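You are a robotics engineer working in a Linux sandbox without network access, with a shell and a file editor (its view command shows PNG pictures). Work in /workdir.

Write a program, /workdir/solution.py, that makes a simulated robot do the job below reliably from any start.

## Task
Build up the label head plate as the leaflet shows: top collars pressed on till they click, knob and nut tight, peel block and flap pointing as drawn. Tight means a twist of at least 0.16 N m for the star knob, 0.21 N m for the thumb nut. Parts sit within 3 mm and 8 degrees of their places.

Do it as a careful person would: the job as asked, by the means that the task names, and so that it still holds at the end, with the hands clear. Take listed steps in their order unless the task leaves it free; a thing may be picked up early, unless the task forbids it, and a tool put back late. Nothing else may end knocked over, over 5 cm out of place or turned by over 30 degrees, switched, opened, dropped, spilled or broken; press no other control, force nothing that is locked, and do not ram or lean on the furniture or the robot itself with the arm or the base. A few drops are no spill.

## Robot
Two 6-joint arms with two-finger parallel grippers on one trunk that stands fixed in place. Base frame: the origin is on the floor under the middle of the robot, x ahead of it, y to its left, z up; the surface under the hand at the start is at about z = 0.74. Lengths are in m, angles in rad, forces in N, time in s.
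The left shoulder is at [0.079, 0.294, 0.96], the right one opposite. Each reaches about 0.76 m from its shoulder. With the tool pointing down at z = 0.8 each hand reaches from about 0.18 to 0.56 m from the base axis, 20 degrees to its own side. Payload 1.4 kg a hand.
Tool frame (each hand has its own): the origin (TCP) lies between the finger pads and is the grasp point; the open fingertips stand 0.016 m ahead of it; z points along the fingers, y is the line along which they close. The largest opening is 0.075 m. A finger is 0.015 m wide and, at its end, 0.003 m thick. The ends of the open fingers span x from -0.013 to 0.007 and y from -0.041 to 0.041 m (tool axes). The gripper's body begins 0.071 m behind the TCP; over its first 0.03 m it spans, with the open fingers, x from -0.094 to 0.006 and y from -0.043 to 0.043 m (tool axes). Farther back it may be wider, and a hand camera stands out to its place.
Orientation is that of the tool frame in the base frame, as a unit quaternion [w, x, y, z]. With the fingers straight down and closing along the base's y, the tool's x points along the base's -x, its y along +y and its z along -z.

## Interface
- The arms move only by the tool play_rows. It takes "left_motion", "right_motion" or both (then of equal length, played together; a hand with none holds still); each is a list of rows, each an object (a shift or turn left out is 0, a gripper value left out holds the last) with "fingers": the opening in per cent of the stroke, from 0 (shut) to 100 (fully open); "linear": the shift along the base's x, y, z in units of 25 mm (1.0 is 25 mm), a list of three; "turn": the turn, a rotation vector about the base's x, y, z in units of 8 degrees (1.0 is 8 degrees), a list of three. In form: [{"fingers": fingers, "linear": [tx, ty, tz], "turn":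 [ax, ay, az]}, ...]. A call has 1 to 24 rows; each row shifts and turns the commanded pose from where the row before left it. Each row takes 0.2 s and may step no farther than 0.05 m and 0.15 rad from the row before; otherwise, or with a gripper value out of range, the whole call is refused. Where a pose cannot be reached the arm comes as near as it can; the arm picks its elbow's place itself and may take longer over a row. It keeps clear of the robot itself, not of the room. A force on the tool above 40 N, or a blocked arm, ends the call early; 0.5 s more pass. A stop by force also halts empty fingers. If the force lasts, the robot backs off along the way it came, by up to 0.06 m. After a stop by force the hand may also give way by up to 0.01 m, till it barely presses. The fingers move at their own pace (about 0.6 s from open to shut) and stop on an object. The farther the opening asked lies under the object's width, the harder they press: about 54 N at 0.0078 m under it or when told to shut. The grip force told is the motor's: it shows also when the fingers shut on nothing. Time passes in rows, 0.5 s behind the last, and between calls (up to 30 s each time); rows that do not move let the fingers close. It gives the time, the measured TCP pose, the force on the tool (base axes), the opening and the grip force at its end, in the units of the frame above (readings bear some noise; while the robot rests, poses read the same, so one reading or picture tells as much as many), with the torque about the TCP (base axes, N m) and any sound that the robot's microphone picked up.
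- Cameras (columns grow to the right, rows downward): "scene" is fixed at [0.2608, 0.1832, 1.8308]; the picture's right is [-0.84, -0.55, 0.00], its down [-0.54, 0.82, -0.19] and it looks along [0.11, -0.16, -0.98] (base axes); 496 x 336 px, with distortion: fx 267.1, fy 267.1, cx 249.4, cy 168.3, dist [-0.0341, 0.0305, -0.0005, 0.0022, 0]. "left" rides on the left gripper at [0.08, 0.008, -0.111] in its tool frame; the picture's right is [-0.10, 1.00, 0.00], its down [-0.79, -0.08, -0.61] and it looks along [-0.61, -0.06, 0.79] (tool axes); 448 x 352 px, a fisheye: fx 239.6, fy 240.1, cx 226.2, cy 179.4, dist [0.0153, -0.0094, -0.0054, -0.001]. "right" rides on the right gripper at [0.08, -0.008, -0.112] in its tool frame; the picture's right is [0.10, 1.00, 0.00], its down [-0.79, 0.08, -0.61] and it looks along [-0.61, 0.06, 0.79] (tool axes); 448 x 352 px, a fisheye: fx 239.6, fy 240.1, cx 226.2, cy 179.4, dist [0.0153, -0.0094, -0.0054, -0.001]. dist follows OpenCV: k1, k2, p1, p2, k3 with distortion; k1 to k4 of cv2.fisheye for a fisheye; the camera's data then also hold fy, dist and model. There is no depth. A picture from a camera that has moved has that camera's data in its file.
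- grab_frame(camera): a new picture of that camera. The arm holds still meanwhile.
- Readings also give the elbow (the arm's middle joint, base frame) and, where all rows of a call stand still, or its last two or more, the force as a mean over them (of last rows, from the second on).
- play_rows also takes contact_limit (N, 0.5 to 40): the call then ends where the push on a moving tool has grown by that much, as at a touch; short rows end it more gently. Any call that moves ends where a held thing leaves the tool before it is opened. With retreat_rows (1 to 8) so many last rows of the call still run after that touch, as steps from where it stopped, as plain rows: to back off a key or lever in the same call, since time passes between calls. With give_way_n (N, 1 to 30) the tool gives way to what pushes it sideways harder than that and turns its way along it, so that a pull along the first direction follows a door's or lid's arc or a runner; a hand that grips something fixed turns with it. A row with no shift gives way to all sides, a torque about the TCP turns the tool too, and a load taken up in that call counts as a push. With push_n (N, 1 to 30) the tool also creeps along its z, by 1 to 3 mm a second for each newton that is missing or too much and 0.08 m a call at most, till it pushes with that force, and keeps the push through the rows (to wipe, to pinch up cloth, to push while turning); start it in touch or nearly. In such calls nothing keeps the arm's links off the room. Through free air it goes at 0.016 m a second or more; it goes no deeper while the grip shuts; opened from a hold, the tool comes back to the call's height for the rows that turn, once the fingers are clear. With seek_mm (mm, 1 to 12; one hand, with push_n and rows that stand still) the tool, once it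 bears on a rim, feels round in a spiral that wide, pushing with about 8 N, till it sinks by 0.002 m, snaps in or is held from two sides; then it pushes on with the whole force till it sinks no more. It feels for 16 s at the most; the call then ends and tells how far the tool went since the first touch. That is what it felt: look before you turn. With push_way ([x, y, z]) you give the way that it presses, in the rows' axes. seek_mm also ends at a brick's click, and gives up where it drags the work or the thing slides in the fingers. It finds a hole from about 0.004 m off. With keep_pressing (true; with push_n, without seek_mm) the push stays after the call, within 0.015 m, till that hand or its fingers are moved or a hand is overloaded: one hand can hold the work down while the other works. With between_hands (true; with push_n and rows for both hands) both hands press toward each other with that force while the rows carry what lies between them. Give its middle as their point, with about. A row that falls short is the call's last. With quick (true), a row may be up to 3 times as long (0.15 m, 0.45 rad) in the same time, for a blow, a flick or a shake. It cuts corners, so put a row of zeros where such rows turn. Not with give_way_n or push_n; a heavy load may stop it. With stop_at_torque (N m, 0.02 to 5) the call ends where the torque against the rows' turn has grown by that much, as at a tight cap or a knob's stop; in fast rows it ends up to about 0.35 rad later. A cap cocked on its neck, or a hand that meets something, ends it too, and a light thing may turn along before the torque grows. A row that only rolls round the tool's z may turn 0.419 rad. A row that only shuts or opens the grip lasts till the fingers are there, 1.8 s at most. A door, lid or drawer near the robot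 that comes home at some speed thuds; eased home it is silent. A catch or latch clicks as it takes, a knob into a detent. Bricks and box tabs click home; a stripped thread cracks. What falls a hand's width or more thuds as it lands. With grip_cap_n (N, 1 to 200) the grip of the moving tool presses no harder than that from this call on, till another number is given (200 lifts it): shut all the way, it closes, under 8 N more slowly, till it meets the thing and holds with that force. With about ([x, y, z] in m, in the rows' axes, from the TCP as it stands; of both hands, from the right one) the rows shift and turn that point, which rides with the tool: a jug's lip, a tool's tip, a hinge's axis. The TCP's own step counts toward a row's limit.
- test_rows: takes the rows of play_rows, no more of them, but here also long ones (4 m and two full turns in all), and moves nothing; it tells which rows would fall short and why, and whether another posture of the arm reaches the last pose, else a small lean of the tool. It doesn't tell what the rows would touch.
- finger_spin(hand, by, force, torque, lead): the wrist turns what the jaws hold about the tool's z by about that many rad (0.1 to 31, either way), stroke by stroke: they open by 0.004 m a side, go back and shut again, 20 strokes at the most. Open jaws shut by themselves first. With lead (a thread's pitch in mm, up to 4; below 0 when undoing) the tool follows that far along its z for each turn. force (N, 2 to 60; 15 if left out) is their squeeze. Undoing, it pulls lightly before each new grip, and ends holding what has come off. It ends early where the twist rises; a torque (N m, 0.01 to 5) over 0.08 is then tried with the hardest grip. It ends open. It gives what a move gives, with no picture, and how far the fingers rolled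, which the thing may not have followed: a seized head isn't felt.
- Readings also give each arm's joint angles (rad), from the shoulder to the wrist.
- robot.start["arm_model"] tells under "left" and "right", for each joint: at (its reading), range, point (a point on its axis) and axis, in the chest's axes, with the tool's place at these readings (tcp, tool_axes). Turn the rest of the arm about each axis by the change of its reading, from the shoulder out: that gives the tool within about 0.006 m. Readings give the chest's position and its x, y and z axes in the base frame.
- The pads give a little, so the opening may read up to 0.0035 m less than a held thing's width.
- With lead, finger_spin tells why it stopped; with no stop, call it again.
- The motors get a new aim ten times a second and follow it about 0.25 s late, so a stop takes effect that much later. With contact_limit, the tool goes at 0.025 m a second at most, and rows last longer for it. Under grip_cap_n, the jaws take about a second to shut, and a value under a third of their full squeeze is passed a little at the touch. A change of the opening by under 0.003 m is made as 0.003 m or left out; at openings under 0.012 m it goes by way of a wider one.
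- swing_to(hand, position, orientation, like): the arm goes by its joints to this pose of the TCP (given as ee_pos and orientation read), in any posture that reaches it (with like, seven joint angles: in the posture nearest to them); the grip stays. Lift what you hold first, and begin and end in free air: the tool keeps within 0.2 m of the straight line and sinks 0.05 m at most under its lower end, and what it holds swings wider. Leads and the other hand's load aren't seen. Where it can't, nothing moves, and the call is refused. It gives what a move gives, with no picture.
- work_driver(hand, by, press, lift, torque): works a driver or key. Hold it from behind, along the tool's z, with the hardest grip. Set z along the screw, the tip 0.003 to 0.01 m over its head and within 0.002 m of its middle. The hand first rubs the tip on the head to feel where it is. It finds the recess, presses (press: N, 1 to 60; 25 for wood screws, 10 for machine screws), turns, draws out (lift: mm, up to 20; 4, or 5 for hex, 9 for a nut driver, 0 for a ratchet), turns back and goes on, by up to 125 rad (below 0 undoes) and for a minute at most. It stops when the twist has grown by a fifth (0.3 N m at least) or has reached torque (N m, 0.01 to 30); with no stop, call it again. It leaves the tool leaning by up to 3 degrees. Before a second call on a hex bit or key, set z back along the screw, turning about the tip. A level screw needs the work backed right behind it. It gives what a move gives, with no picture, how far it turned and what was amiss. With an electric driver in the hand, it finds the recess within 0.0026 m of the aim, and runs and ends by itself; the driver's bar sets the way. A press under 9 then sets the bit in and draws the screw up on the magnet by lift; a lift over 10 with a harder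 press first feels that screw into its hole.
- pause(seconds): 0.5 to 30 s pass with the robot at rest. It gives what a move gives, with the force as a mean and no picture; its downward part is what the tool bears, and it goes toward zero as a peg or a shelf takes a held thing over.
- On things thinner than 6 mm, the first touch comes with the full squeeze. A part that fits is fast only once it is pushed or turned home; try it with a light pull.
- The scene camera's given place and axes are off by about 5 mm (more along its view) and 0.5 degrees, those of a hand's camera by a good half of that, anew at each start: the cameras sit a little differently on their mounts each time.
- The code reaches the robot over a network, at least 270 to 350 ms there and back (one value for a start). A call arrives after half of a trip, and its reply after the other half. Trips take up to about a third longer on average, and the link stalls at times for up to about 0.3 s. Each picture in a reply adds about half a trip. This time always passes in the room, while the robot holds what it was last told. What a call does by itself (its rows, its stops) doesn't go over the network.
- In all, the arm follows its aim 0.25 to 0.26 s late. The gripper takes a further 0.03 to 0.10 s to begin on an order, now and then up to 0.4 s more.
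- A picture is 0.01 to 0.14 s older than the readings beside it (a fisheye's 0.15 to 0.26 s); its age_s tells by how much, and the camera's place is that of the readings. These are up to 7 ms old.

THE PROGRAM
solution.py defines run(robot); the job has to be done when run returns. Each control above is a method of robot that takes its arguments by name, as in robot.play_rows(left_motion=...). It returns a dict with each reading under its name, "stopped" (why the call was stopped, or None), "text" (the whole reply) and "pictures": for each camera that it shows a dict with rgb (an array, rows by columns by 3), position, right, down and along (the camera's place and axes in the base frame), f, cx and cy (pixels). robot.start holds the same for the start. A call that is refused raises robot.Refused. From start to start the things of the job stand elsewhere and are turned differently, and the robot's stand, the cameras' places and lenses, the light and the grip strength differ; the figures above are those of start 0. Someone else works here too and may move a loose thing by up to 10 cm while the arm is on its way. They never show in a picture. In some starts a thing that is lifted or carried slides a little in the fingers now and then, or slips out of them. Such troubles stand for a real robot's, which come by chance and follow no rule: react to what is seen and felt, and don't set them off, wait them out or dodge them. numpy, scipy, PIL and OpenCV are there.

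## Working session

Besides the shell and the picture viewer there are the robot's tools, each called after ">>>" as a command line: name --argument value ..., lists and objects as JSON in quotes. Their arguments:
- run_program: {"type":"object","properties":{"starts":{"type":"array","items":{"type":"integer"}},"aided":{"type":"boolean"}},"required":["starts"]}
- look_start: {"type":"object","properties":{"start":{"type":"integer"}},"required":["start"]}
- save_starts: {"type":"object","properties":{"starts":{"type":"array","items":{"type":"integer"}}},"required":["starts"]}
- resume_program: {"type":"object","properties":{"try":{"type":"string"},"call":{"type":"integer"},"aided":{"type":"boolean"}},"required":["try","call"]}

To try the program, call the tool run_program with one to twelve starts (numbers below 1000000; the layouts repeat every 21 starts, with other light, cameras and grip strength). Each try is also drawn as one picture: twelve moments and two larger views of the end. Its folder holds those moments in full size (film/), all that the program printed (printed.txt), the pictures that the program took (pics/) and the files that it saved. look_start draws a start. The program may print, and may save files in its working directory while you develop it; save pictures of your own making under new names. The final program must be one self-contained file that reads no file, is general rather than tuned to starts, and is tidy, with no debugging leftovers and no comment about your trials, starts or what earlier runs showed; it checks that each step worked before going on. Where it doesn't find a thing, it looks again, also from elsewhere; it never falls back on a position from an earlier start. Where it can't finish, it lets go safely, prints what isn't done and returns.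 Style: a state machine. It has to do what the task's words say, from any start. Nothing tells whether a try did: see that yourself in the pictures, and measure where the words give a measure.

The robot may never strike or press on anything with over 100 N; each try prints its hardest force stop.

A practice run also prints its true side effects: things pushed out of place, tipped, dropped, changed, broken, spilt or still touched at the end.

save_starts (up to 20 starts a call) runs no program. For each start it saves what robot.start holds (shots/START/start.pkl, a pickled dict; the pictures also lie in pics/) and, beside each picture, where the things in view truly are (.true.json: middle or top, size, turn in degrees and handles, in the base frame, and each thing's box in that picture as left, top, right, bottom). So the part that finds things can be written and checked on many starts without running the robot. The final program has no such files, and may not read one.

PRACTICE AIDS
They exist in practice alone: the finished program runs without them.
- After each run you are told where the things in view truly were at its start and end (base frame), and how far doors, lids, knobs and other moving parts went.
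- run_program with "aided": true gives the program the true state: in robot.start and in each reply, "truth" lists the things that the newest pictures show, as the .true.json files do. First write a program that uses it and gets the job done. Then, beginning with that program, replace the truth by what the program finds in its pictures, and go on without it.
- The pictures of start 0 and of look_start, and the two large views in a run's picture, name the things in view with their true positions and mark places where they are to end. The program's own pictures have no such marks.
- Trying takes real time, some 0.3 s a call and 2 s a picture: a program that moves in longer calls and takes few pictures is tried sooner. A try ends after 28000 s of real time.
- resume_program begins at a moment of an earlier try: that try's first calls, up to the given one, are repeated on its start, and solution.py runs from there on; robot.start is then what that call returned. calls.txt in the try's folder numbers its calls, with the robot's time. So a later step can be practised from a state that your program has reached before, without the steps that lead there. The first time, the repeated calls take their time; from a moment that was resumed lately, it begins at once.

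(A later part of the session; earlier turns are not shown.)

```bash
cd /workdir && cat src/50*.py src/60*.py
```

```text
# ----------------------------------------------------------------------------------------------
# Arms: true poses in, rows out
# ----------------------------------------------------------------------------------------------

STROKE = 0.075
ROW_SHIFT, ROW_TURN = 0.025, 8 * DEG
SETTLING_ROWS = 5
TRUNK_FRONT = 0.165
TRAVEL_HEIGHT = TABLE + 0.13
JOINT_STIFFNESS = np.array([80.0, 80.0, 80.0, 10.0, 10.0, 10.0])
JOINT_OFFSET = np.array([0.6, 0.8, 0.8, 3.0, 3.0, 3.0]) * DEG
JOINT_PLAY = np.array([0.13, 0.1, 0.12, 0.22, 0.16, 0.16]) * DEG


def eased(course, step=0.028):
    """Poses along course(0..1), one for each row, that start and end gently."""
    samples = [course(share) for share in np.linspace(0, 1, 9)]
    twists = np.array([a.twist_to(b) for a, b in zip(samples, samples[1:])])
    rows = 8 * max(np.linalg.norm(twists[:, :3], axis=1).max() / step,
                   np.linalg.norm(twists[:, 3:], axis=1).max() / 0.085)
    shares = np.linspace(0, 1, math.ceil(rows + min(1.0, 5 * rows) + 1e-6) + 1)[1:]
    return [course(share) for share in shares ** 2 * (3 - 2 * shares)]


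def line(start, goal, step=0.028):
    twist = start.twist_to(goal)
    return eased(lambda share: start.nudged(twist * share), step)


class Arm:
    def __init__(self, robot, side, belief):
        self.robot, self.side, self.belief = robot, side, belief
        start = robot.start
        chest = Pose(np.array(start["chest axes"]).T, start["chest position"])
        self.chain = Chain(start["arm_model"][side], chest)
        self.stand = belief.new(Pose.level(np.zeros(3)), spread(14, 6, 0.3, 0))
        self.offsets = belief.new(np.zeros(6), JOINT_OFFSET)
        self.play = belief.new(np.zeros(6), JOINT_PLAY)
        self.joints = self.chain.zero
        self.inward = -np.sign(self.chain.base[1])
        self.calibrated = self.parked = False
        self.sounds = []
        self._read(start)
        self.aim = self.reading
        self.nominal_mount = self.reading.inverse() @ camera_pose(start["pictures"][side])
        self.mount = belief.new(self.nominal_mount, spread(3, 3, 0.3, 0.3))
        self.inputs = {self.stand, self.offsets, self.play}
        self.camera_inputs = self.inputs | {self.mount}

    def _read(self, reply):
        w, x, y, z = reply[self.side + "_orientation"]
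        self._take_reading(Pose(Rotation.from_quat([x, y, z, w]).as_matrix(), reply[self.side + "_ee_pos"]))
        self.gap = reply[self.side + "_finger_gap"]
        self.moment = np.array(reply[self.side + "_moment"])
        self.sounds.append(reply.get("heard", ""))
        return reply

    def _take_reading(self, reading):
        joints, _ = self.chain.solve(reading)
        kept = np.exp(-np.maximum(np.abs(joints - self.joints) / DEG - 0.15, 0.0) / 3)
        self.play.value = self.play.value * kept
        self.belief.fade(self.play, kept, JOINT_PLAY)
        self.reading, self.joints = reading, joints

    @property
    def pose(self):
        """Where the tool truly is."""
        return self.pose_at(self.joints)

    @property
    def camera(self):
        return self.pose @ self.mount.value

    @property
    def base(self):
        return self.stand.value.apply(self.chain.base) * [1, 1, 0]

    def azimuth(self, point):
        return bearing(point - self.base)

    def radius(self, points):
        return np.linalg.norm((points - self.base)[..., :2], axis=-1)

    def pose_at(self, joints):
        return self.stand.value @ self.chain.forward(joints + self.offsets.value + self.play.value)

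    def joints_for(self, pose):
        return self.chain.solve(self.stand.value.inverse() @ pose)[0] - self.offsets.value - self.play.value

    def spare(self, pose):
        """How much farther the arm could stretch at this pose; below 0 if it cannot take it."""
        joints, stretch = self.chain.solve(self.stand.value.inverse() @ pose)
        joints -= self.offsets.value
        if stretch < 0 or self.chain.room(joints) < 3 * DEG:
            return -1.0
        reading = self.chain.forward(joints)
        clear = (reading.apply(PALM.corners)[:, 0].min() > TRUNK_FRONT
                 and reading.apply(HAND_CAMERA.corners)[:, 0].min() > TRUNK_FRONT - 40 * MM)
        return min(stretch, self.chain.solve(reading)[1]) if clear else -1.0

    def reaches(self, pose):
        return self.spare(pose) > 10 * MM

    def straining(self, pose, force):
        """The pose to aim at so that the soft joints, held at `pose`, push with this force."""
        joints = self.joints_for(pose)
        tool, points, axes = self.chain.frames(joints + self.offsets.value)
        torques = (np.cross(tool.p - points, force) * axes).sum(axis=1)
        return self.pose_at(joints + torques / JOINT_STIFFNESS)

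    def look(self):
        """A picture taken after the arm has come to rest."""
        for _ in range(4):
            before = self.reading
            picture = self.robot.grab_frame(camera=self.side)["pictures"][self.side]
            self._take_reading(camera_pose(picture) @ self.nominal_mount.inverse())
            if np.linalg.norm(self.reading.p - before.p) < 0.45 * MM:
                break
        return View(self, picture)

    def call(self, control, **arguments):
        reply = self._read(getattr(self.robot, control)(**arguments))
        self.aim = self.reading
        return reply

    def play_twists(self, twists, gap=None, **options):
        rows = []
        for twist in twists:
            count = 1 + int(max(np.linalg.norm(twist[:3]) / 0.048, np.linalg.norm(twist[3:]) / 0.145))
            rows += [{"linear": (twist[:3] / count / ROW_SHIFT).tolist(),
                      "turn": (twist[3:] / count / ROW_TURN).tolist()} for _ in range(count)]
        if gap is not None:
            rows[0]["fingers"] = float(np.clip(100 * gap / STROKE, 0, 100))
        for first in range(0, len(rows), 24):
            reply = self.call("play_rows", **{self.side + "_motion": rows[first:first + 24]}, **options)
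            if reply["stopped"]:
                break
        return reply

    def follow(self, poses, gap=None, heed=0.6, **options):
        """One row to each of the true poses. The next move makes up for the share `heed` of the miss."""
        aims = [self.aim] + [self.chain.forward(self.joints_for(pose)) for pose in poses]
        reply = self.play_twists([a.twist_to(b) for a, b in zip(aims, aims[1:])], gap, **options)
        if not reply["stopped"]:
            self.aim = aims[-1].nudged(aims[-1].twist_to(self.reading) * heed)
        return reply

    @property
    def target(self):
        """The true pose from which the next rows start."""
        return self.pose_at(self.chain.solve(self.aim)[0])

    def arc(self, start, goal):
        """A way by the joints that never sinks under the straight one."""
        first, last = self.joints_for(start), self.joints_for(goal)

        def course(share):
            pose = self.pose_at(first + (last - first) * share)
            return pose.raised(max(0.0, start.p[2] + (goal.p[2] - start.p[2]) * share - pose.p[2]))

        return eased(course)

    def slide(self, goal, step=0.028, gap=None, **options):
        return self.follow(line(self.target, goal, step) + [goal] * SETTLING_ROWS, gap, **options)

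    def travel(self, goal, gap=None, height=TRAVEL_HEIGHT):
        """Straight up to the given height of the tool, across, and down to the goal."""
        start = self.target
        lifted, above = (pose.raised(max(0.0, height - pose.p[2])) for pose in (start, goal))
        self.parked = False
        way = line(start, lifted) + self.arc(lifted, above) + line(above, goal)
        return self.follow(way + [goal] * SETTLING_ROWS, gap)

    def park(self):
        if not self.parked:
            heading = -self.inward * 65 * DEG
            self.travel(Pose.tool(self.base + 0.28 * direction(heading) + UP * (TABLE + 0.21), heading))
            self.parked = True

    def relax(self):
        """Stops pushing: aims at where the tool is."""
        if np.linalg.norm(self.target.twist_to(self.pose) / [1, 1, 1, 6, 6, 6]) > 6 * MM:
            self.follow(line(self.target, self.pose, 0.02), heed=0.0)

    def set_gap(self, gap):
        return self.follow([self.target] * 2, gap, heed=0.0)


# ----------------------------------------------------------------------------------------------
# The bench: where everything is
# ----------------------------------------------------------------------------------------------

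SWEET_RAY = np.array([0.0, -0.305, 0.952])
PLATE_SLACK = spread(8, 0, 0, 3)


class TableMap:
    """Where bare table has been seen."""

    PITCH, CORNER, CELLS = 5 * MM, np.array([0.05, -0.85]), (160, 340)

    def __init__(self):
        self.bare = np.zeros(self.CELLS, bool)
        cells = np.moveaxis(np.indices(self.CELLS), 0, -1).reshape(-1, 2)
        self.points = at_height(self.CORNER + cells * self.PITCH, TABLE)

    def add(self, view):
        near = np.flatnonzero(np.linalg.norm((self.points - view.camera.p)[:, :2], axis=1) < 0.33)
        points = view.camera.local(self.points[near])
        self.bare.flat[near] |= view.shows(points, margin=4 * MM) & is_table(view.sample(view.project(points)))

    def under(self, plate):
        return (np.abs(plate.local(self.points)[:, :2]) < PLATE.corners.max(axis=0)[:2]).all(axis=1).reshape(self.CELLS)

    def clearances(self, plate):
        """Each cell's signed distance from the table's edge and from what stands there, but for the plate."""
        self.bare |= self.under(plate)
        taken = cv2.morphologyEx(np.uint8(~self.bare), cv2.MORPH_OPEN, np.ones((5, 5), np.uint8))
        outside, inside = (cv2.distanceTransform(cells, cv2.DIST_L2, 5) for cells in (1 - taken, taken))
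        return (outside - inside) * self.PITCH

    def depths(self):
        """Each cell's distance from bare table: a tray's rim is where this is small."""
        return cv2.distanceTransform(np.uint8(~self.bare), cv2.DIST_L2, 5) * self.PITCH

    def read(self, grid, points):
        cells = np.clip(np.round((points[..., :2] - self.CORNER) / self.PITCH), 0, np.subtract(self.CELLS, 1))
        return grid[cells[..., 0].astype(int), cells[..., 1].astype(int)]


class Bench:
    def __init__(self, robot):
        self.belief = Belief()
        self.arms = [Arm(robot, side, self.belief) for side in ("right", "left")]
        self.plate = Thing(PLATE, self.belief)
        self.parts = [Thing(step.shape, self.belief) for step in LEAFLET]
        self.map = TableMap()

    def loose(self, shape=None):
        return [part for part in self.parts if part.found and not part.parent and shape in (None, part.shape)]

    def others(self, thing):
        """The things that may hide this one or be in the way near it."""
        return [other for other in (self.plate, *self.parts) if other.found and other is not thing
                and (PLATE in (thing.shape, other.shape) or np.linalg.norm(other.pose.p - thing.pose.p) < 0.16)]

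    def use(self, arm):
        """Gives the arm the room to itself."""
        for other in self.arms:
            if other is not arm:
                other.park()

    def viewpoint(self, arm, point, distance, roll, tilt):
        """A pose from which the camera sees the point well above the fingers, or as nearly so as it can."""
        heading, ray = arm.azimuth(point), arm.mount.value.R @ SWEET_RAY
        for short in np.arange(0.0, 0.3, 0.03):
            aim = point + direction(heading) * short * np.sign(0.42 - arm.radius(point))
            for lean in (tilt, *np.array([0, 10, -10, 20, 30]) * DEG):
                tool = Pose.tool(np.zeros(3), heading + roll, lean)
                tool = tool.shifted(aim - tool.apply(arm.mount.value.p + ray * distance))
                tool = tool.raised(max(0.0, TRAVEL_HEIGHT - tool.p[2]))
                if arm.reaches(tool):
                    return tool
        return None

    def look_at(self, arm, point, distance=0.3, roll=0.0, tilt=0.0):
        """Takes a picture of the point, if there is a viewpoint, and learns from the plate in it."""
        pose = self.viewpoint(arm, point, distance, roll, tilt)
        if pose is None:
            return None
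        self.use(arm)
        arm.travel(pose, None if any(part.parent is arm for part in self.parts) else STROKE)
        return self.observe(arm, self.plate)

    def observe(self, arm, *things):
        """Takes a picture and follows the given things in it. The plate is only sought if it is among them."""
        view = arm.look()
        view.seen = {self.plate: self.follow_plate(view, self.plate in things)}
        view.seen.update({thing: self.follow_part(view, thing) for thing in things if thing is not self.plate})
        return view

    def follow_plate(self, view, seek):
        """Whether the plate was seen; None if too little of it should show to tell."""
        plate, arm, others = self.plate, view.arm, self.others(self.plate)
        if plate.found and arm.calibrated:
            fit = fit_thing(view, plate, others)
            if fit.expected < 35:
                return None
            if fit.good and fit.surprise < 4.5:
                fit.fuse_into(plate)
                return True
            if not seek:
                return False
            fit = fit_thing(view, plate, others, PLATE_SLACK)
            if fit.good and fit.count > 55:
                plate.loosen(PLATE_SLACK)
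                fit.fuse_into(plate)
                return True
        fit = sight_plate(view, [], plate.pose.yaw if plate.found else None)
        if not fit:
            return False
        if arm.calibrated or not plate.found:
            seen = view.camera @ fit.pose
            plate.put(Pose.level([*seen.p[:2], PLATE_TOP], seen.yaw), spread(50, 0.5, 0.1, 20))
        fit.fuse_into(plate)
        arm.calibrated = True
        return True

    def follow_part(self, view, part):
        """Whether the part was seen where it is believed to be; None if too little of it should show."""
        fit = fit_thing(view, part, self.others(part))
        if fit.share < 0.4 or fit.count < 12:
            return None
        if not fit.plausible or fit.surprise > 4:
            held = isinstance(part.parent, Arm)
            slack = spread(3, 5, 6, 6) if held else spread(3, 0.5, 0, 6 if part.shape.period else 0)
            wider = fit_thing(view, part, self.others(part), slack)
            if not wider.plausible:
                return False
            if held:
                axes = np.kron(np.eye(2), part.parent.pose.R.T)
                slack = np.sqrt(axes ** 2 @ slack ** 2) * [1, 0.1, 1, 0.1, 1, 1]
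            part.loosen(slack)
            fit = wider
        fit.fuse_into(part)
        return True

    def sits(self, view, part, step):
        """Whether the picture shows the part at the place of the step, all the way down."""
        seated, others = part.variable.value, self.others(part)
        turns = np.arange(0, part.shape.period, 12 * DEG) if step.any_yaw and part.shape.period else [0.0]

        def fit_turned(turn):
            part.put(seated @ Pose.level(np.zeros(3), turn), spread(0.3, 4, 0, 4 * bool(part.shape.period)), self.plate)
            return fit_thing(view, part, others)

        fit = fit_turned(max(turns, key=lambda turn: fit_turned(turn).quality))
        shown = fit.plausible and fit.share > 0.4
        if shown:
            fit.fuse_into(part)
        miss = seated.twist_to(part.variable.value)
        part.put(Pose.level(seated.p, part.variable.value.yaw), np.zeros(6), self.plate)
        return shown and abs(miss[2]) < 3 * MM and (step.any_yaw or abs(miss[5]) < 8 * DEG)

    def floor_at(self, view, shape, pose):
        """The height of what a part at this place stands on."""
        middle = pose.apply(shape.middle)
        if self.plate.found and PLATE.prisms[0].distance(self.plate.pose.local(middle) * [1, 1, 0] - UP * MM) < 0:
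            return PLATE_TOP
        around = view.camera.local(pose.apply(at_height(1.4 * shape.surface[::3] - 0.4 * shape.middle, 0)))
        return TABLE if is_table(view.sample(view.project(around))).mean() > 0.4 else TRAY_FLOOR

    def take_stock(self, view, centre, radius):
        """Learns which loose parts stand around the centre, and forgets those that are gone."""
        self.map.add(view)
        camera = view.camera
        fits = [fit for fit in sight_parts(view, self.floor_at, centre, radius)
                if min(arm.radius((camera @ fit.pose).p) for arm in self.arms) < 0.68
                and not any(overlap(fit.shape, camera @ fit.pose, part.shape, part.pose)
                            for part in self.parts if part.found and part.parent)]
        for part in self.loose():
            if any(overlap(fit.shape, camera @ fit.pose, part.shape, part.pose) for fit in fits):
                part.found = False
            elif np.linalg.norm((part.pose.p - centre)[:2]) < radius:
                fit = fit_thing(view, part, self.others(part), spread(2, 1, 0, 3))
                part.found = fit.share < 0.7 or fit.plausible
        for fit in fits:
            seen = camera @ fit.pose
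            spare = [part for part in self.parts if part.shape is fit.shape and not part.found]
            if spare:
                floor = self.floor_at(view, fit.shape, seen)
                spare[0].put(Pose.level([*seen.p[:2], floor], seen.yaw),
                             spread(10, 0.4, 0.1, 10 if fit.shape.period else 0))
                if view.joints is view.arm.joints:
                    fit.fuse_into(spare[0])
                else:
                    spare[0].constrain(spare[0].pose, spread(3, 1, 1, 3))

    def obstacles(self, point, without=None):
        """Points on the things that rise above this point nearby."""
        things = [thing for thing in (self.plate, *self.parts)
                  if thing.found and thing is not without and not isinstance(thing.parent, Arm)]
        points = np.vstack([thing.pose.apply(thing.shape.surface) for thing in things])
        return points[(np.linalg.norm((points - point)[:, :2], axis=1) < 0.17) & (points[:, 2] > point[2] + 2 * MM)]
```

```bash
cd /workdir && cat src/70*.py src/80*.py
```

```text
# ----------------------------------------------------------------------------------------------
# Planning: grasps, placings, and where to pull the plate
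# ----------------------------------------------------------------------------------------------

PICK_ROOM, RELEASE_ROOM = 22 * MM, 12 * MM
APPROACH = 55 * MM
TILTS = np.array([0, 8, 16, 22, 28, 33, 38]) * DEG
EASY_REACH = 0.44
HANDLES = np.array([*((*post, 30) for post in POSTS), (*PIN, 15)]) * MM
GYRATION = 0.1


def crowding(tool, gap, obstacles):
    """The cost of the hand's nearness to other things; infinite if it would touch them."""
    solids = hand_solids(tool, gap) + [(HAND_CAMERA, tool)]
    room = min(solid.distance(pose.local(obstacles)).min(initial=1.0) for solid, pose in solids)
    room = min(room, tool.apply(HAND_CAMERA.corners)[:, 2].min() - PLATE_TOP)
    return math.inf if room < 2 * MM else max(0.0, 2 - room / (5 * MM))


def swing_of(arm, tool):
    """How far the hand is turned from the arm's plane, counter-clockwise."""
    return wrap(bearing(tool.R[:, 1]) - math.pi / 2 - arm.azimuth(tool.p))


def awkwardness(arm, tool):
    return (swing_of(arm, tool) / (60 * DEG)) ** 2 + math.acos(min(1.0, -tool.R[2, 2])) / (15 * DEG)


def overreach(arm, low, high):
    """The cost of working with a nearly straight arm, whose force readings and aim are poor."""
    spare = min(arm.spare(low), arm.spare(high))
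    return math.inf if spare < 0 else max(0.0, 2 - spare / (16 * MM)) ** 2


class Grasp:
    """One way for an arm to take a part: the heading is relative to the part, if its shape asks for that."""

    def __init__(self, arm, part, heading, tilt):
        self.arm, self.part, self.heading, self.tilt = arm, part, heading, tilt
        self.grip, self.origin = GRIPS[part.shape], part.pose
        self.opening = min(STROKE, self.grip.width + PICK_ROOM)

    def tool_at(self, pose):
        heading = self.heading + (0.0 if self.grip.headings is None else pose.yaw)
        return grip_at(pose.apply(self.grip.point), heading, self.tilt)

    @property
    def tool(self):
        return self.tool_at(self.part.pose)


def grasps(bench, part, pose):
    """The grasps that are in reach and clear with the part at this pose, with their costs, cheapest first."""
    grip, options = GRIPS[part.shape], []
    obstacles, depths = bench.obstacles(pose.p, part), bench.map.depths()
    for arm in bench.arms:
        headings = grip.headings
        if headings is None:
            headings = arm.azimuth(pose.p) + np.arange(-90, 91, 15) * DEG
        options += [Grasp(arm, part, heading, tilt) for heading in headings for tilt in TILTS
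                    if arm.calibrated and arm.radius(pose.p) < 0.7]
    rated = []
    for grasp in options:
        tool = grasp.tool_at(pose)
        cost = overreach(grasp.arm, tool, tool.raised(APPROACH)) / 2
        if cost < math.inf:
            tips = tool.apply([PAD + [0, side * (grasp.opening / 2 + 2 * MM), 0] for side in (-1, 1)])
            on_rim = abs(pose.p[2] - TRAY_FLOOR) < 2 * MM and bench.map.read(depths, tips).min() < 12 * MM
            cost += awkwardness(grasp.arm, tool) + crowding(tool, grasp.opening, obstacles) + 2 * on_rim
            rated.append((cost, grasp))
    return sorted((item for item in rated if item[0] < math.inf), key=lambda item: item[0])


def best_placing(bench, arm, part, hold, step):
    """The cost and the yaw of the best way to fit the part, held as `hold` in the tool's frame."""
    plate = bench.plate.pose
    obstacles = bench.obstacles(plate.apply(step.place + UP * step.seat), part)
    tools = [(plate @ step.on_plate(step.rest, yaw) @ hold.inverse(), yaw) for yaw in step.yaws]
    best = math.inf, None
    for cost, tool, yaw in sorted(((awkwardness(arm, tool), tool, yaw) for tool, yaw in tools), key=lambda item: item[0]):
        if cost < best[0]:
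            cost += 1.5 * overreach(arm, tool, tool.raised(hover_height(step) - step.rest))
        if cost < best[0]:
            cost += crowding(tool, GRIPS[part.shape].width + RELEASE_ROOM, obstacles)
            best = min(best, (cost, yaw), key=lambda item: item[0])
    return best


def hover_height(step):
    return max(step.entries[0] + 20 * MM, 70 * MM)


def best_grasp(bench, part, pose, step, shunned=()):
    """The cost of the best grasp with which the part goes straight to its place, and that grasp."""
    best = math.inf, None
    for cost, grasp in grasps(bench, part, pose):
        cost += 1.5 * sum(abs(wrap(grasp.heading - heading, math.pi)) < 25 * DEG for heading in shunned)
        if cost < best[0] and grasp.arm.radius(bench.plate.pose.apply(step.place)) < 0.62:
            cost += best_placing(bench, grasp.arm, part, grasp.tool_at(pose).inverse() @ pose, step)[0]
            best = min(best, (cost, grasp), key=lambda item: item[0])
    return best


def resting_pose(bench, arm, part, step):
    """A pose on the bare table at which the arm can leave the held part for a better grasp."""
    points = bench.map.points.reshape(*TableMap.CELLS, 3)[::5, ::5].reshape(-1, 3)
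    room = np.minimum(bench.map.read(bench.map.clearances(bench.plate.pose), points),
                      PLATE.prisms[0].distance(at_height(bench.plate.pose.local(points), -MM)))
    for other in bench.loose():
        room = np.minimum(room, np.linalg.norm(points - other.pose.apply(other.shape.middle), axis=1) - other.shape.radius)
    goal = bench.plate.pose.apply(step.place)
    fitter = min(bench.arms, key=lambda each: each.radius(goal))
    points = points[(room > np.linalg.norm(part.shape.corners - part.shape.middle, axis=1).max() + 20 * MM)
                    & (points[:, 0] > 0.24) & (arm.radius(points) < 0.56) & (fitter.radius(points) < 0.56)]
    cost = np.abs(fitter.radius(points) - 0.36) + np.abs(arm.radius(points) - 0.4) + 0.2 * np.linalg.norm(points - goal, axis=1)
    hold, best = part.variable.value, (math.inf, None)
    for point in points[np.argsort(cost)][:60:3]:
        poses = [Pose.level(point - rotation(UP * yaw) @ part.shape.middle * [1, 1, 0], yaw)
                 for yaw in np.arange(0, 360, 30) * DEG]
        poses = [pose for pose in poses for tool in [pose @ hold.inverse()]
                 if overreach(arm, tool, tool.raised(APPROACH)) < 2
                 and crowding(tool, GRIPS[part.shape].width + RELEASE_ROOM, bench.obstacles(point)) < math.inf]
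        poses.sort(key=lambda pose: awkwardness(arm, pose @ hold.inverse()))
        for pose in poses[:1 if GRIPS[part.shape].headings is None else None]:
            cost = best_grasp(bench, part, pose, step)[0] + awkwardness(arm, pose @ hold.inverse()) / 2
            best = min(best, (cost, pose), key=lambda item: item[0])
        if best[1]:
            break
    return best[1]


def placed(states, points):
    """Points of the plate's frame on the table, for plate states (x, y, yaw) of any batch shape."""
    turn = np.exp(1j * states[..., 2:])
    flat = states[..., :1] + 1j * states[..., 1:2] + turn * (points[:, 0] + 1j * points[:, 1])
    return np.stack([flat.real, flat.imag, np.zeros(flat.shape)], axis=-1)


def pulled(states, handle, shifts):
    """The plate's states after its handle is shifted a little; friction makes its middle trail behind."""
    before = placed(states, handle[None])[..., 0, :2]
    lever = before - states[..., :2]
    turn = (lever[..., 0] * shifts[..., 1] - lever[..., 1] * shifts[..., 0]) / (GYRATION ** 2 + handle @ handle)
    turned = np.concatenate([np.zeros(shifts.shape), (states[..., 2] + turn)[..., None]], axis=-1)
    turned[..., :2] = before + shifts - placed(turned, handle[None])[..., 0, :2]
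    return turned


def toil(bench, steps, states):
    """How hard the steps are with the plate in each of these states."""
    total = 0.0
    for step in steps:
        places = placed(states, (step.place + GRIPS[step.shape].point * (not step.any_yaw))[None])[..., 0, :]
        parts = bench.loose(step.shape)
        strict = step.twist or step.shape in (PEEL_BLOCK, FLAP)
        costs = []
        for arm in bench.arms:
            stretch = np.maximum(arm.radius(places) - EASY_REACH + 0.02 * bool(step.twist), 0.0)
            fetching = np.mean([np.clip(15 * (arm.radius(part.pose.p) - 0.53), 0, 2) for part in parts] or [0])
            costs.append(stretch * (100 if strict else 6) + np.maximum(stretch - 0.09, 0.0) * 100 + fetching)
        total = total + np.min(costs, axis=0) + 100 * np.maximum((0.29 if strict else 0.275) - places[..., 0], 0.0)
    return total


def plate_state(bench):
    return np.array([*bench.plate.pose.p[:2], bench.plate.pose.yaw])


class Leeway:
    """The room that the plate has on the table."""

    OUTLINE = np.r_[PLATE.prisms[0].rim[::5], PLATE.prisms[0].top]

    def __init__(self, bench):
        self.map, self.grid = bench.map, bench.map.clearances(bench.plate.pose)
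        for part in bench.loose():
            away = np.linalg.norm((self.map.points - part.pose.p)[:, :2], axis=1) - part.shape.radius
            self.grid = np.minimum(self.grid, away.reshape(TableMap.CELLS))
        self.at_first = self.map.read(self.grid, placed(plate_state(bench), self.OUTLINE))

    def room(self, states):
        """The least clearance in each state; a point that is tight from the first only counts if it gets tighter."""
        room = self.map.read(self.grid, placed(states, self.OUTLINE))
        return np.where(room < self.at_first - 4 * MM, room, np.inf).min(axis=-1)


def best_pull(bench, steps, last):
    """The arm, handle and shift of a pull that is worth its while, alone or with one more after it; or None."""
    start, leeway = plate_state(bench)[None], Leeway(bench)
    handles = HANDLES if any(step.shape is PEEL_BLOCK for step in steps) else HANDLES[:len(POSTS)]
    ways = np.array([direction(angle)[:2] for angle in np.arange(0, 360, 15) * DEG]) * 0.015

    def pulls(states):
        """All clear straight pulls from the states: origin, arm, handle, shift, effort and the new state."""
        for (side, arm), (number, handle) in itertools.product(enumerate(bench.arms), enumerate(handles[:, :2])):
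            now, shifts = np.repeat(states, len(ways), axis=0), np.tile(ways, (len(states), 1))
            origins, room = np.repeat(np.arange(len(states)), len(ways)), np.full(len(now), 30 * MM)
            for count in range(1, 25):
                grip = placed(now, handle[None])[:, 0]
                now = pulled(now, handle, shifts)
                room = np.minimum(room, leeway.room(now))
                clear = (room > 7 * MM) & (arm.radius(grip) < 0.56) & (grip[:, 0] > 0.26)
                now, shifts, origins, room = now[clear], shifts[clear], origins[clear], room[clear]
                if count % 2 == 0:
                    effort = 1 + 0.03 * count + (30 * MM - room) / (15 * MM)
                    yield np.c_[origins, np.full((len(now), 2), [side, number]), shifts * count, effort, now]

    first = np.vstack(list(pulls(start)))
    if not len(first):
        return None
    costs = first[:, 5] + toil(bench, steps, first[:, 6:])
    first, costs = first[np.argsort(first[:, 5])], costs[np.argsort(first[:, 5])]
    _, distinct = np.unique(np.round(first[:, 6:] / [0.025, 0.025, 0.15]), axis=0, return_index=True)
    second = np.vstack(list(pulls(first[distinct, 6:])))
    origins = distinct[second[:, 0].astype(int)]
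    if not last:
        np.minimum.at(costs, origins, first[origins, 5] + 0.5 + second[:, 5] + toil(bench, steps, second[:, 6:]))
    if costs.min() > toil(bench, steps, start)[0] - 0.5:
        return None
    _, side, number, *shift = first[costs.argmin(), :5]
    return bench.arms[int(side)], handles[int(number)], np.array([*shift, 0.0])


# ----------------------------------------------------------------------------------------------
# Skills
# ----------------------------------------------------------------------------------------------

DRAG_FORCE, DRAG_GAIN = 8.0, 0.13 / MM
POST_OPENING = 55 * MM
ENTERED = 3.5 * MM
WIDTH_LEEWAY = 3.5 * MM
SEATED_TWIST = 0.2
FIRM_TWIST = 0.5


def drag_plate(bench, arm, handle, shift):
    """Takes the plate by a post and slides it, stretch by stretch, for as long as its way looks clear."""
    plate, leeway = bench.plate, Leeway(bench)

    def least_tilt(point):
        return next((tilt for tilt in TILTS for tool in [grip_at(point, arm.azimuth(point), tilt)]
                     if overreach(arm, tool, tool.raised(APPROACH)) < 1), TILTS[-1])

    def tool_at(share):
        point = origin + shift * share
        return grip_at(point, arm.azimuth(point), np.interp(share, [0, 1], tilts))

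    def state_with_post_at(point):
        state, step = plate_state(bench), (point - plate.pose.apply(handle))[:2] / 10
        for _ in range(10):
            state = pulled(state, handle[:2], step)
        return state

    origin = plate.pose.apply(handle)
    tilts = [least_tilt(origin), least_tilt(origin + shift)]
    bench.use(arm)
    arm.travel(tool_at(0).raised(APPROACH), POST_OPENING)
    if not bench.observe(arm, plate).seen[plate] or np.linalg.norm(plate.pose.apply(handle) - origin) > 10 * MM:
        return
    origin = plate.pose.apply(handle)
    arm.slide(tool_at(0), 0.015)
    arm.set_gap(0.0)
    force = unit(shift) * DRAG_FORCE
    for share in [*np.linspace(0, 1, 1 + math.ceil(np.linalg.norm(shift) / 0.05))[1:], 1, 1]:
        goal = origin + shift * share
        if arm.gap < 4 * MM or leeway.room(state_with_post_at(goal)) < 0:
            break
        arm.slide(arm.straining(tool_at(share), force), 0.012, heed=0.0)
        state = state_with_post_at(arm.pose.apply(PAD))
        plate.put(Pose.level([*state[:2], PLATE_TOP], state[2]), spread(5, 0.5, 0.1, 4))
        bench.observe(arm, plate)
        miss = (goal - arm.pose.apply(PAD)) * [1, 1, 0]
        force += miss * DRAG_GAIN
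        if (share == 1 and miss @ unit(shift) < 6 * MM) or np.linalg.norm(force) > 2.5 * DRAG_FORCE:
            break
    arm.relax()
    arm.set_gap(POST_OPENING)
    arm.slide(arm.pose.raised(APPROACH), 0.015)
    plate.loosen(spread(4, 0, 0, 2))


class Hold:
    """A part in an arm's fingers, on its way to the place of a step."""

    def __init__(self, bench, arm, part, step):
        self.bench, self.arm, self.part, self.step = bench, arm, part, step
        self.grip = GRIPS[part.shape]
        self.yaw = 0.0

    @property
    def firm(self):
        return abs(self.arm.gap - self.grip.width) < WIDTH_LEEWAY

    @property
    def height(self):
        """How high the part's underside is over the plate."""
        return self.bench.plate.pose.local(self.part.pose.apply(self.grip.point * [1, 1, 0]))[2]

    def tool_for(self, pose):
        return pose @ self.part.variable.value.inverse()

    def tool(self, height, turn=0.0):
        """The tool's pose that has the part upright at this height over its place."""
        return self.tool_for(self.bench.plate.pose @ self.step.on_plate(height, self.yaw + turn))

    def close(self):
        """Shuts the fingers, which centre the part between them; tells whether they hold it."""
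        self.arm.set_gap(0.0)
        if self.firm:
            self.part.attach(self.arm)
            self.part.loosen(np.array([0.5 * MM, 3 * MM, 0.5 * MM, 1 * DEG, 0.7 * DEG, 1 * DEG]))
            held = self.part.variable.value
            self.part.constrain(held.shifted(held.apply(self.grip.point) * [0, -1, 0]),
                                np.array([np.inf, 0.3 * MM, np.inf, np.inf, np.inf, np.inf]))
        return self.firm

    def open(self):
        self.arm.relax()
        self.arm.set_gap(self.grip.width + RELEASE_ROOM)

    def look(self):
        """Follows the part and the plate; tells whether the plate is where it is believed to be."""
        return self.bench.observe(self.arm, self.bench.plate, self.part).seen[self.bench.plate] is not False

    def hover(self, height):
        """Brings the part to rest right over its place, in two ever shorter moves."""
        for above, pace in ((9 * MM, 0.006), (5 * MM, 0.002)):
            self.arm.slide(self.tool(height + above), pace, heed=0.5)
            self.look()

    def wriggle(self, start, end, radius, push=0.0):
        """Lowers the part in small circles, so that it finds its post, and ends with the given push."""
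        heights = np.r_[np.arange(start, end, -0.6 * MM), np.full(round(1.5 * push), end)]
        forces = np.interp(range(len(heights)), [0.4 * len(heights), 0.8 * len(heights)], [0.0, push])
        poses = []
        for row, (height, force) in enumerate(zip(heights, forces)):
            swing = radius * min(1.0, (len(heights) - 1 - row) / 2)
            turn = swing / (23 * MM) * math.sin(0.86 * row) * self.step.square
            pose = self.tool(height, turn).shifted(direction(1.26 * row) * swing)
            poses.append(self.arm.straining(pose, -UP * force))
        self.arm.follow(poses + poses[-1:] * SETTLING_ROWS, heed=0.0)

    def touches(self, height):
        """Takes in that the part's underside bears on something at this height."""
        def on_plate():
            return self.bench.plate.pose.inverse() @ self.part.pose

        self.bench.belief.fuse(on_plate, self.part.inputs | self.bench.plate.inputs,
                               on_plate().raised(height - self.height), np.diag([0, 0, (1.0 * MM) ** -2, 0, 0, 0]))

    def press(self):
        """Pushes the part down ever harder; tells whether it clicked."""
        arm, tool, heard = self.arm, self.tool(self.step.seat), len(self.arm.sounds)
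        for force in (8, 16, 21, 26, 30, 34):
            reply = arm.slide(arm.straining(tool, -UP * force), 0.012, heed=0.0)
            if reply["stopped"] or "snap" in arm.sounds[heard:]:
                break
        arm.relax()
        return "snap" in arm.sounds[heard:]

    def free_turn(self, way):
        """How far the hand can turn the part about its post, counter-clockwise for a way of 1."""
        obstacles = self.bench.obstacles(self.tool(self.step.seat).p - UP * 10 * MM, self.part)
        for turn in np.arange(10, 200, 10) * DEG:
            tool = self.tool(self.step.rest, way * turn)
            if (abs(swing_of(self.arm, tool)) > 95 * DEG or not self.arm.reaches(tool)
                    or crowding(tool, self.grip.width + RELEASE_ROOM, obstacles) == math.inf):
                return turn - 10 * DEG
        return turn

    def screw(self, height, angle):
        """Turns the part clockwise down its thread until the twist rises; gives the angle that it went."""
        arm, before = self.arm, self.arm.pose
        way = eased(lambda share: self.tool(height - MM - share * angle / math.tau * THREAD_PITCH, -share * angle))
        arm.follow(way + way[-1:] * 2, heed=0.0, stop_at_torque=0.3)
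        went = angle / 2 + wrap(-bearing((arm.pose.R @ before.R.T)[:, 0]) - angle / 2)
        self.yaw -= went
        return went

    def resists_pull(self):
        """Whether the part stays down under a light pull."""
        start, before = self.arm.pose, self.height
        self.arm.slide(start.raised(15 * MM), 0.006, heed=0.0)
        stays = self.height < before + 6 * MM
        if stays:
            self.arm.slide(start, 0.006, heed=0.0)
        return stays

    def tighten(self):
        """Twists on in small steps, till the twist is firm or grows no more; gives the greatest twist."""
        arm, twists = self.arm, [abs(self.arm.moment[2])]
        while max(twists) < FIRM_TWIST and (len(twists) < 5 or twists[-1] > max(twists[:-3]) + 0.03):
            arm.follow([arm.target.nudged(np.r_[0, 0, 0, -2 * DEG * UP])] * 3, heed=0.0)
            twists.append(abs(arm.moment[2]))
        return max(twists)
```

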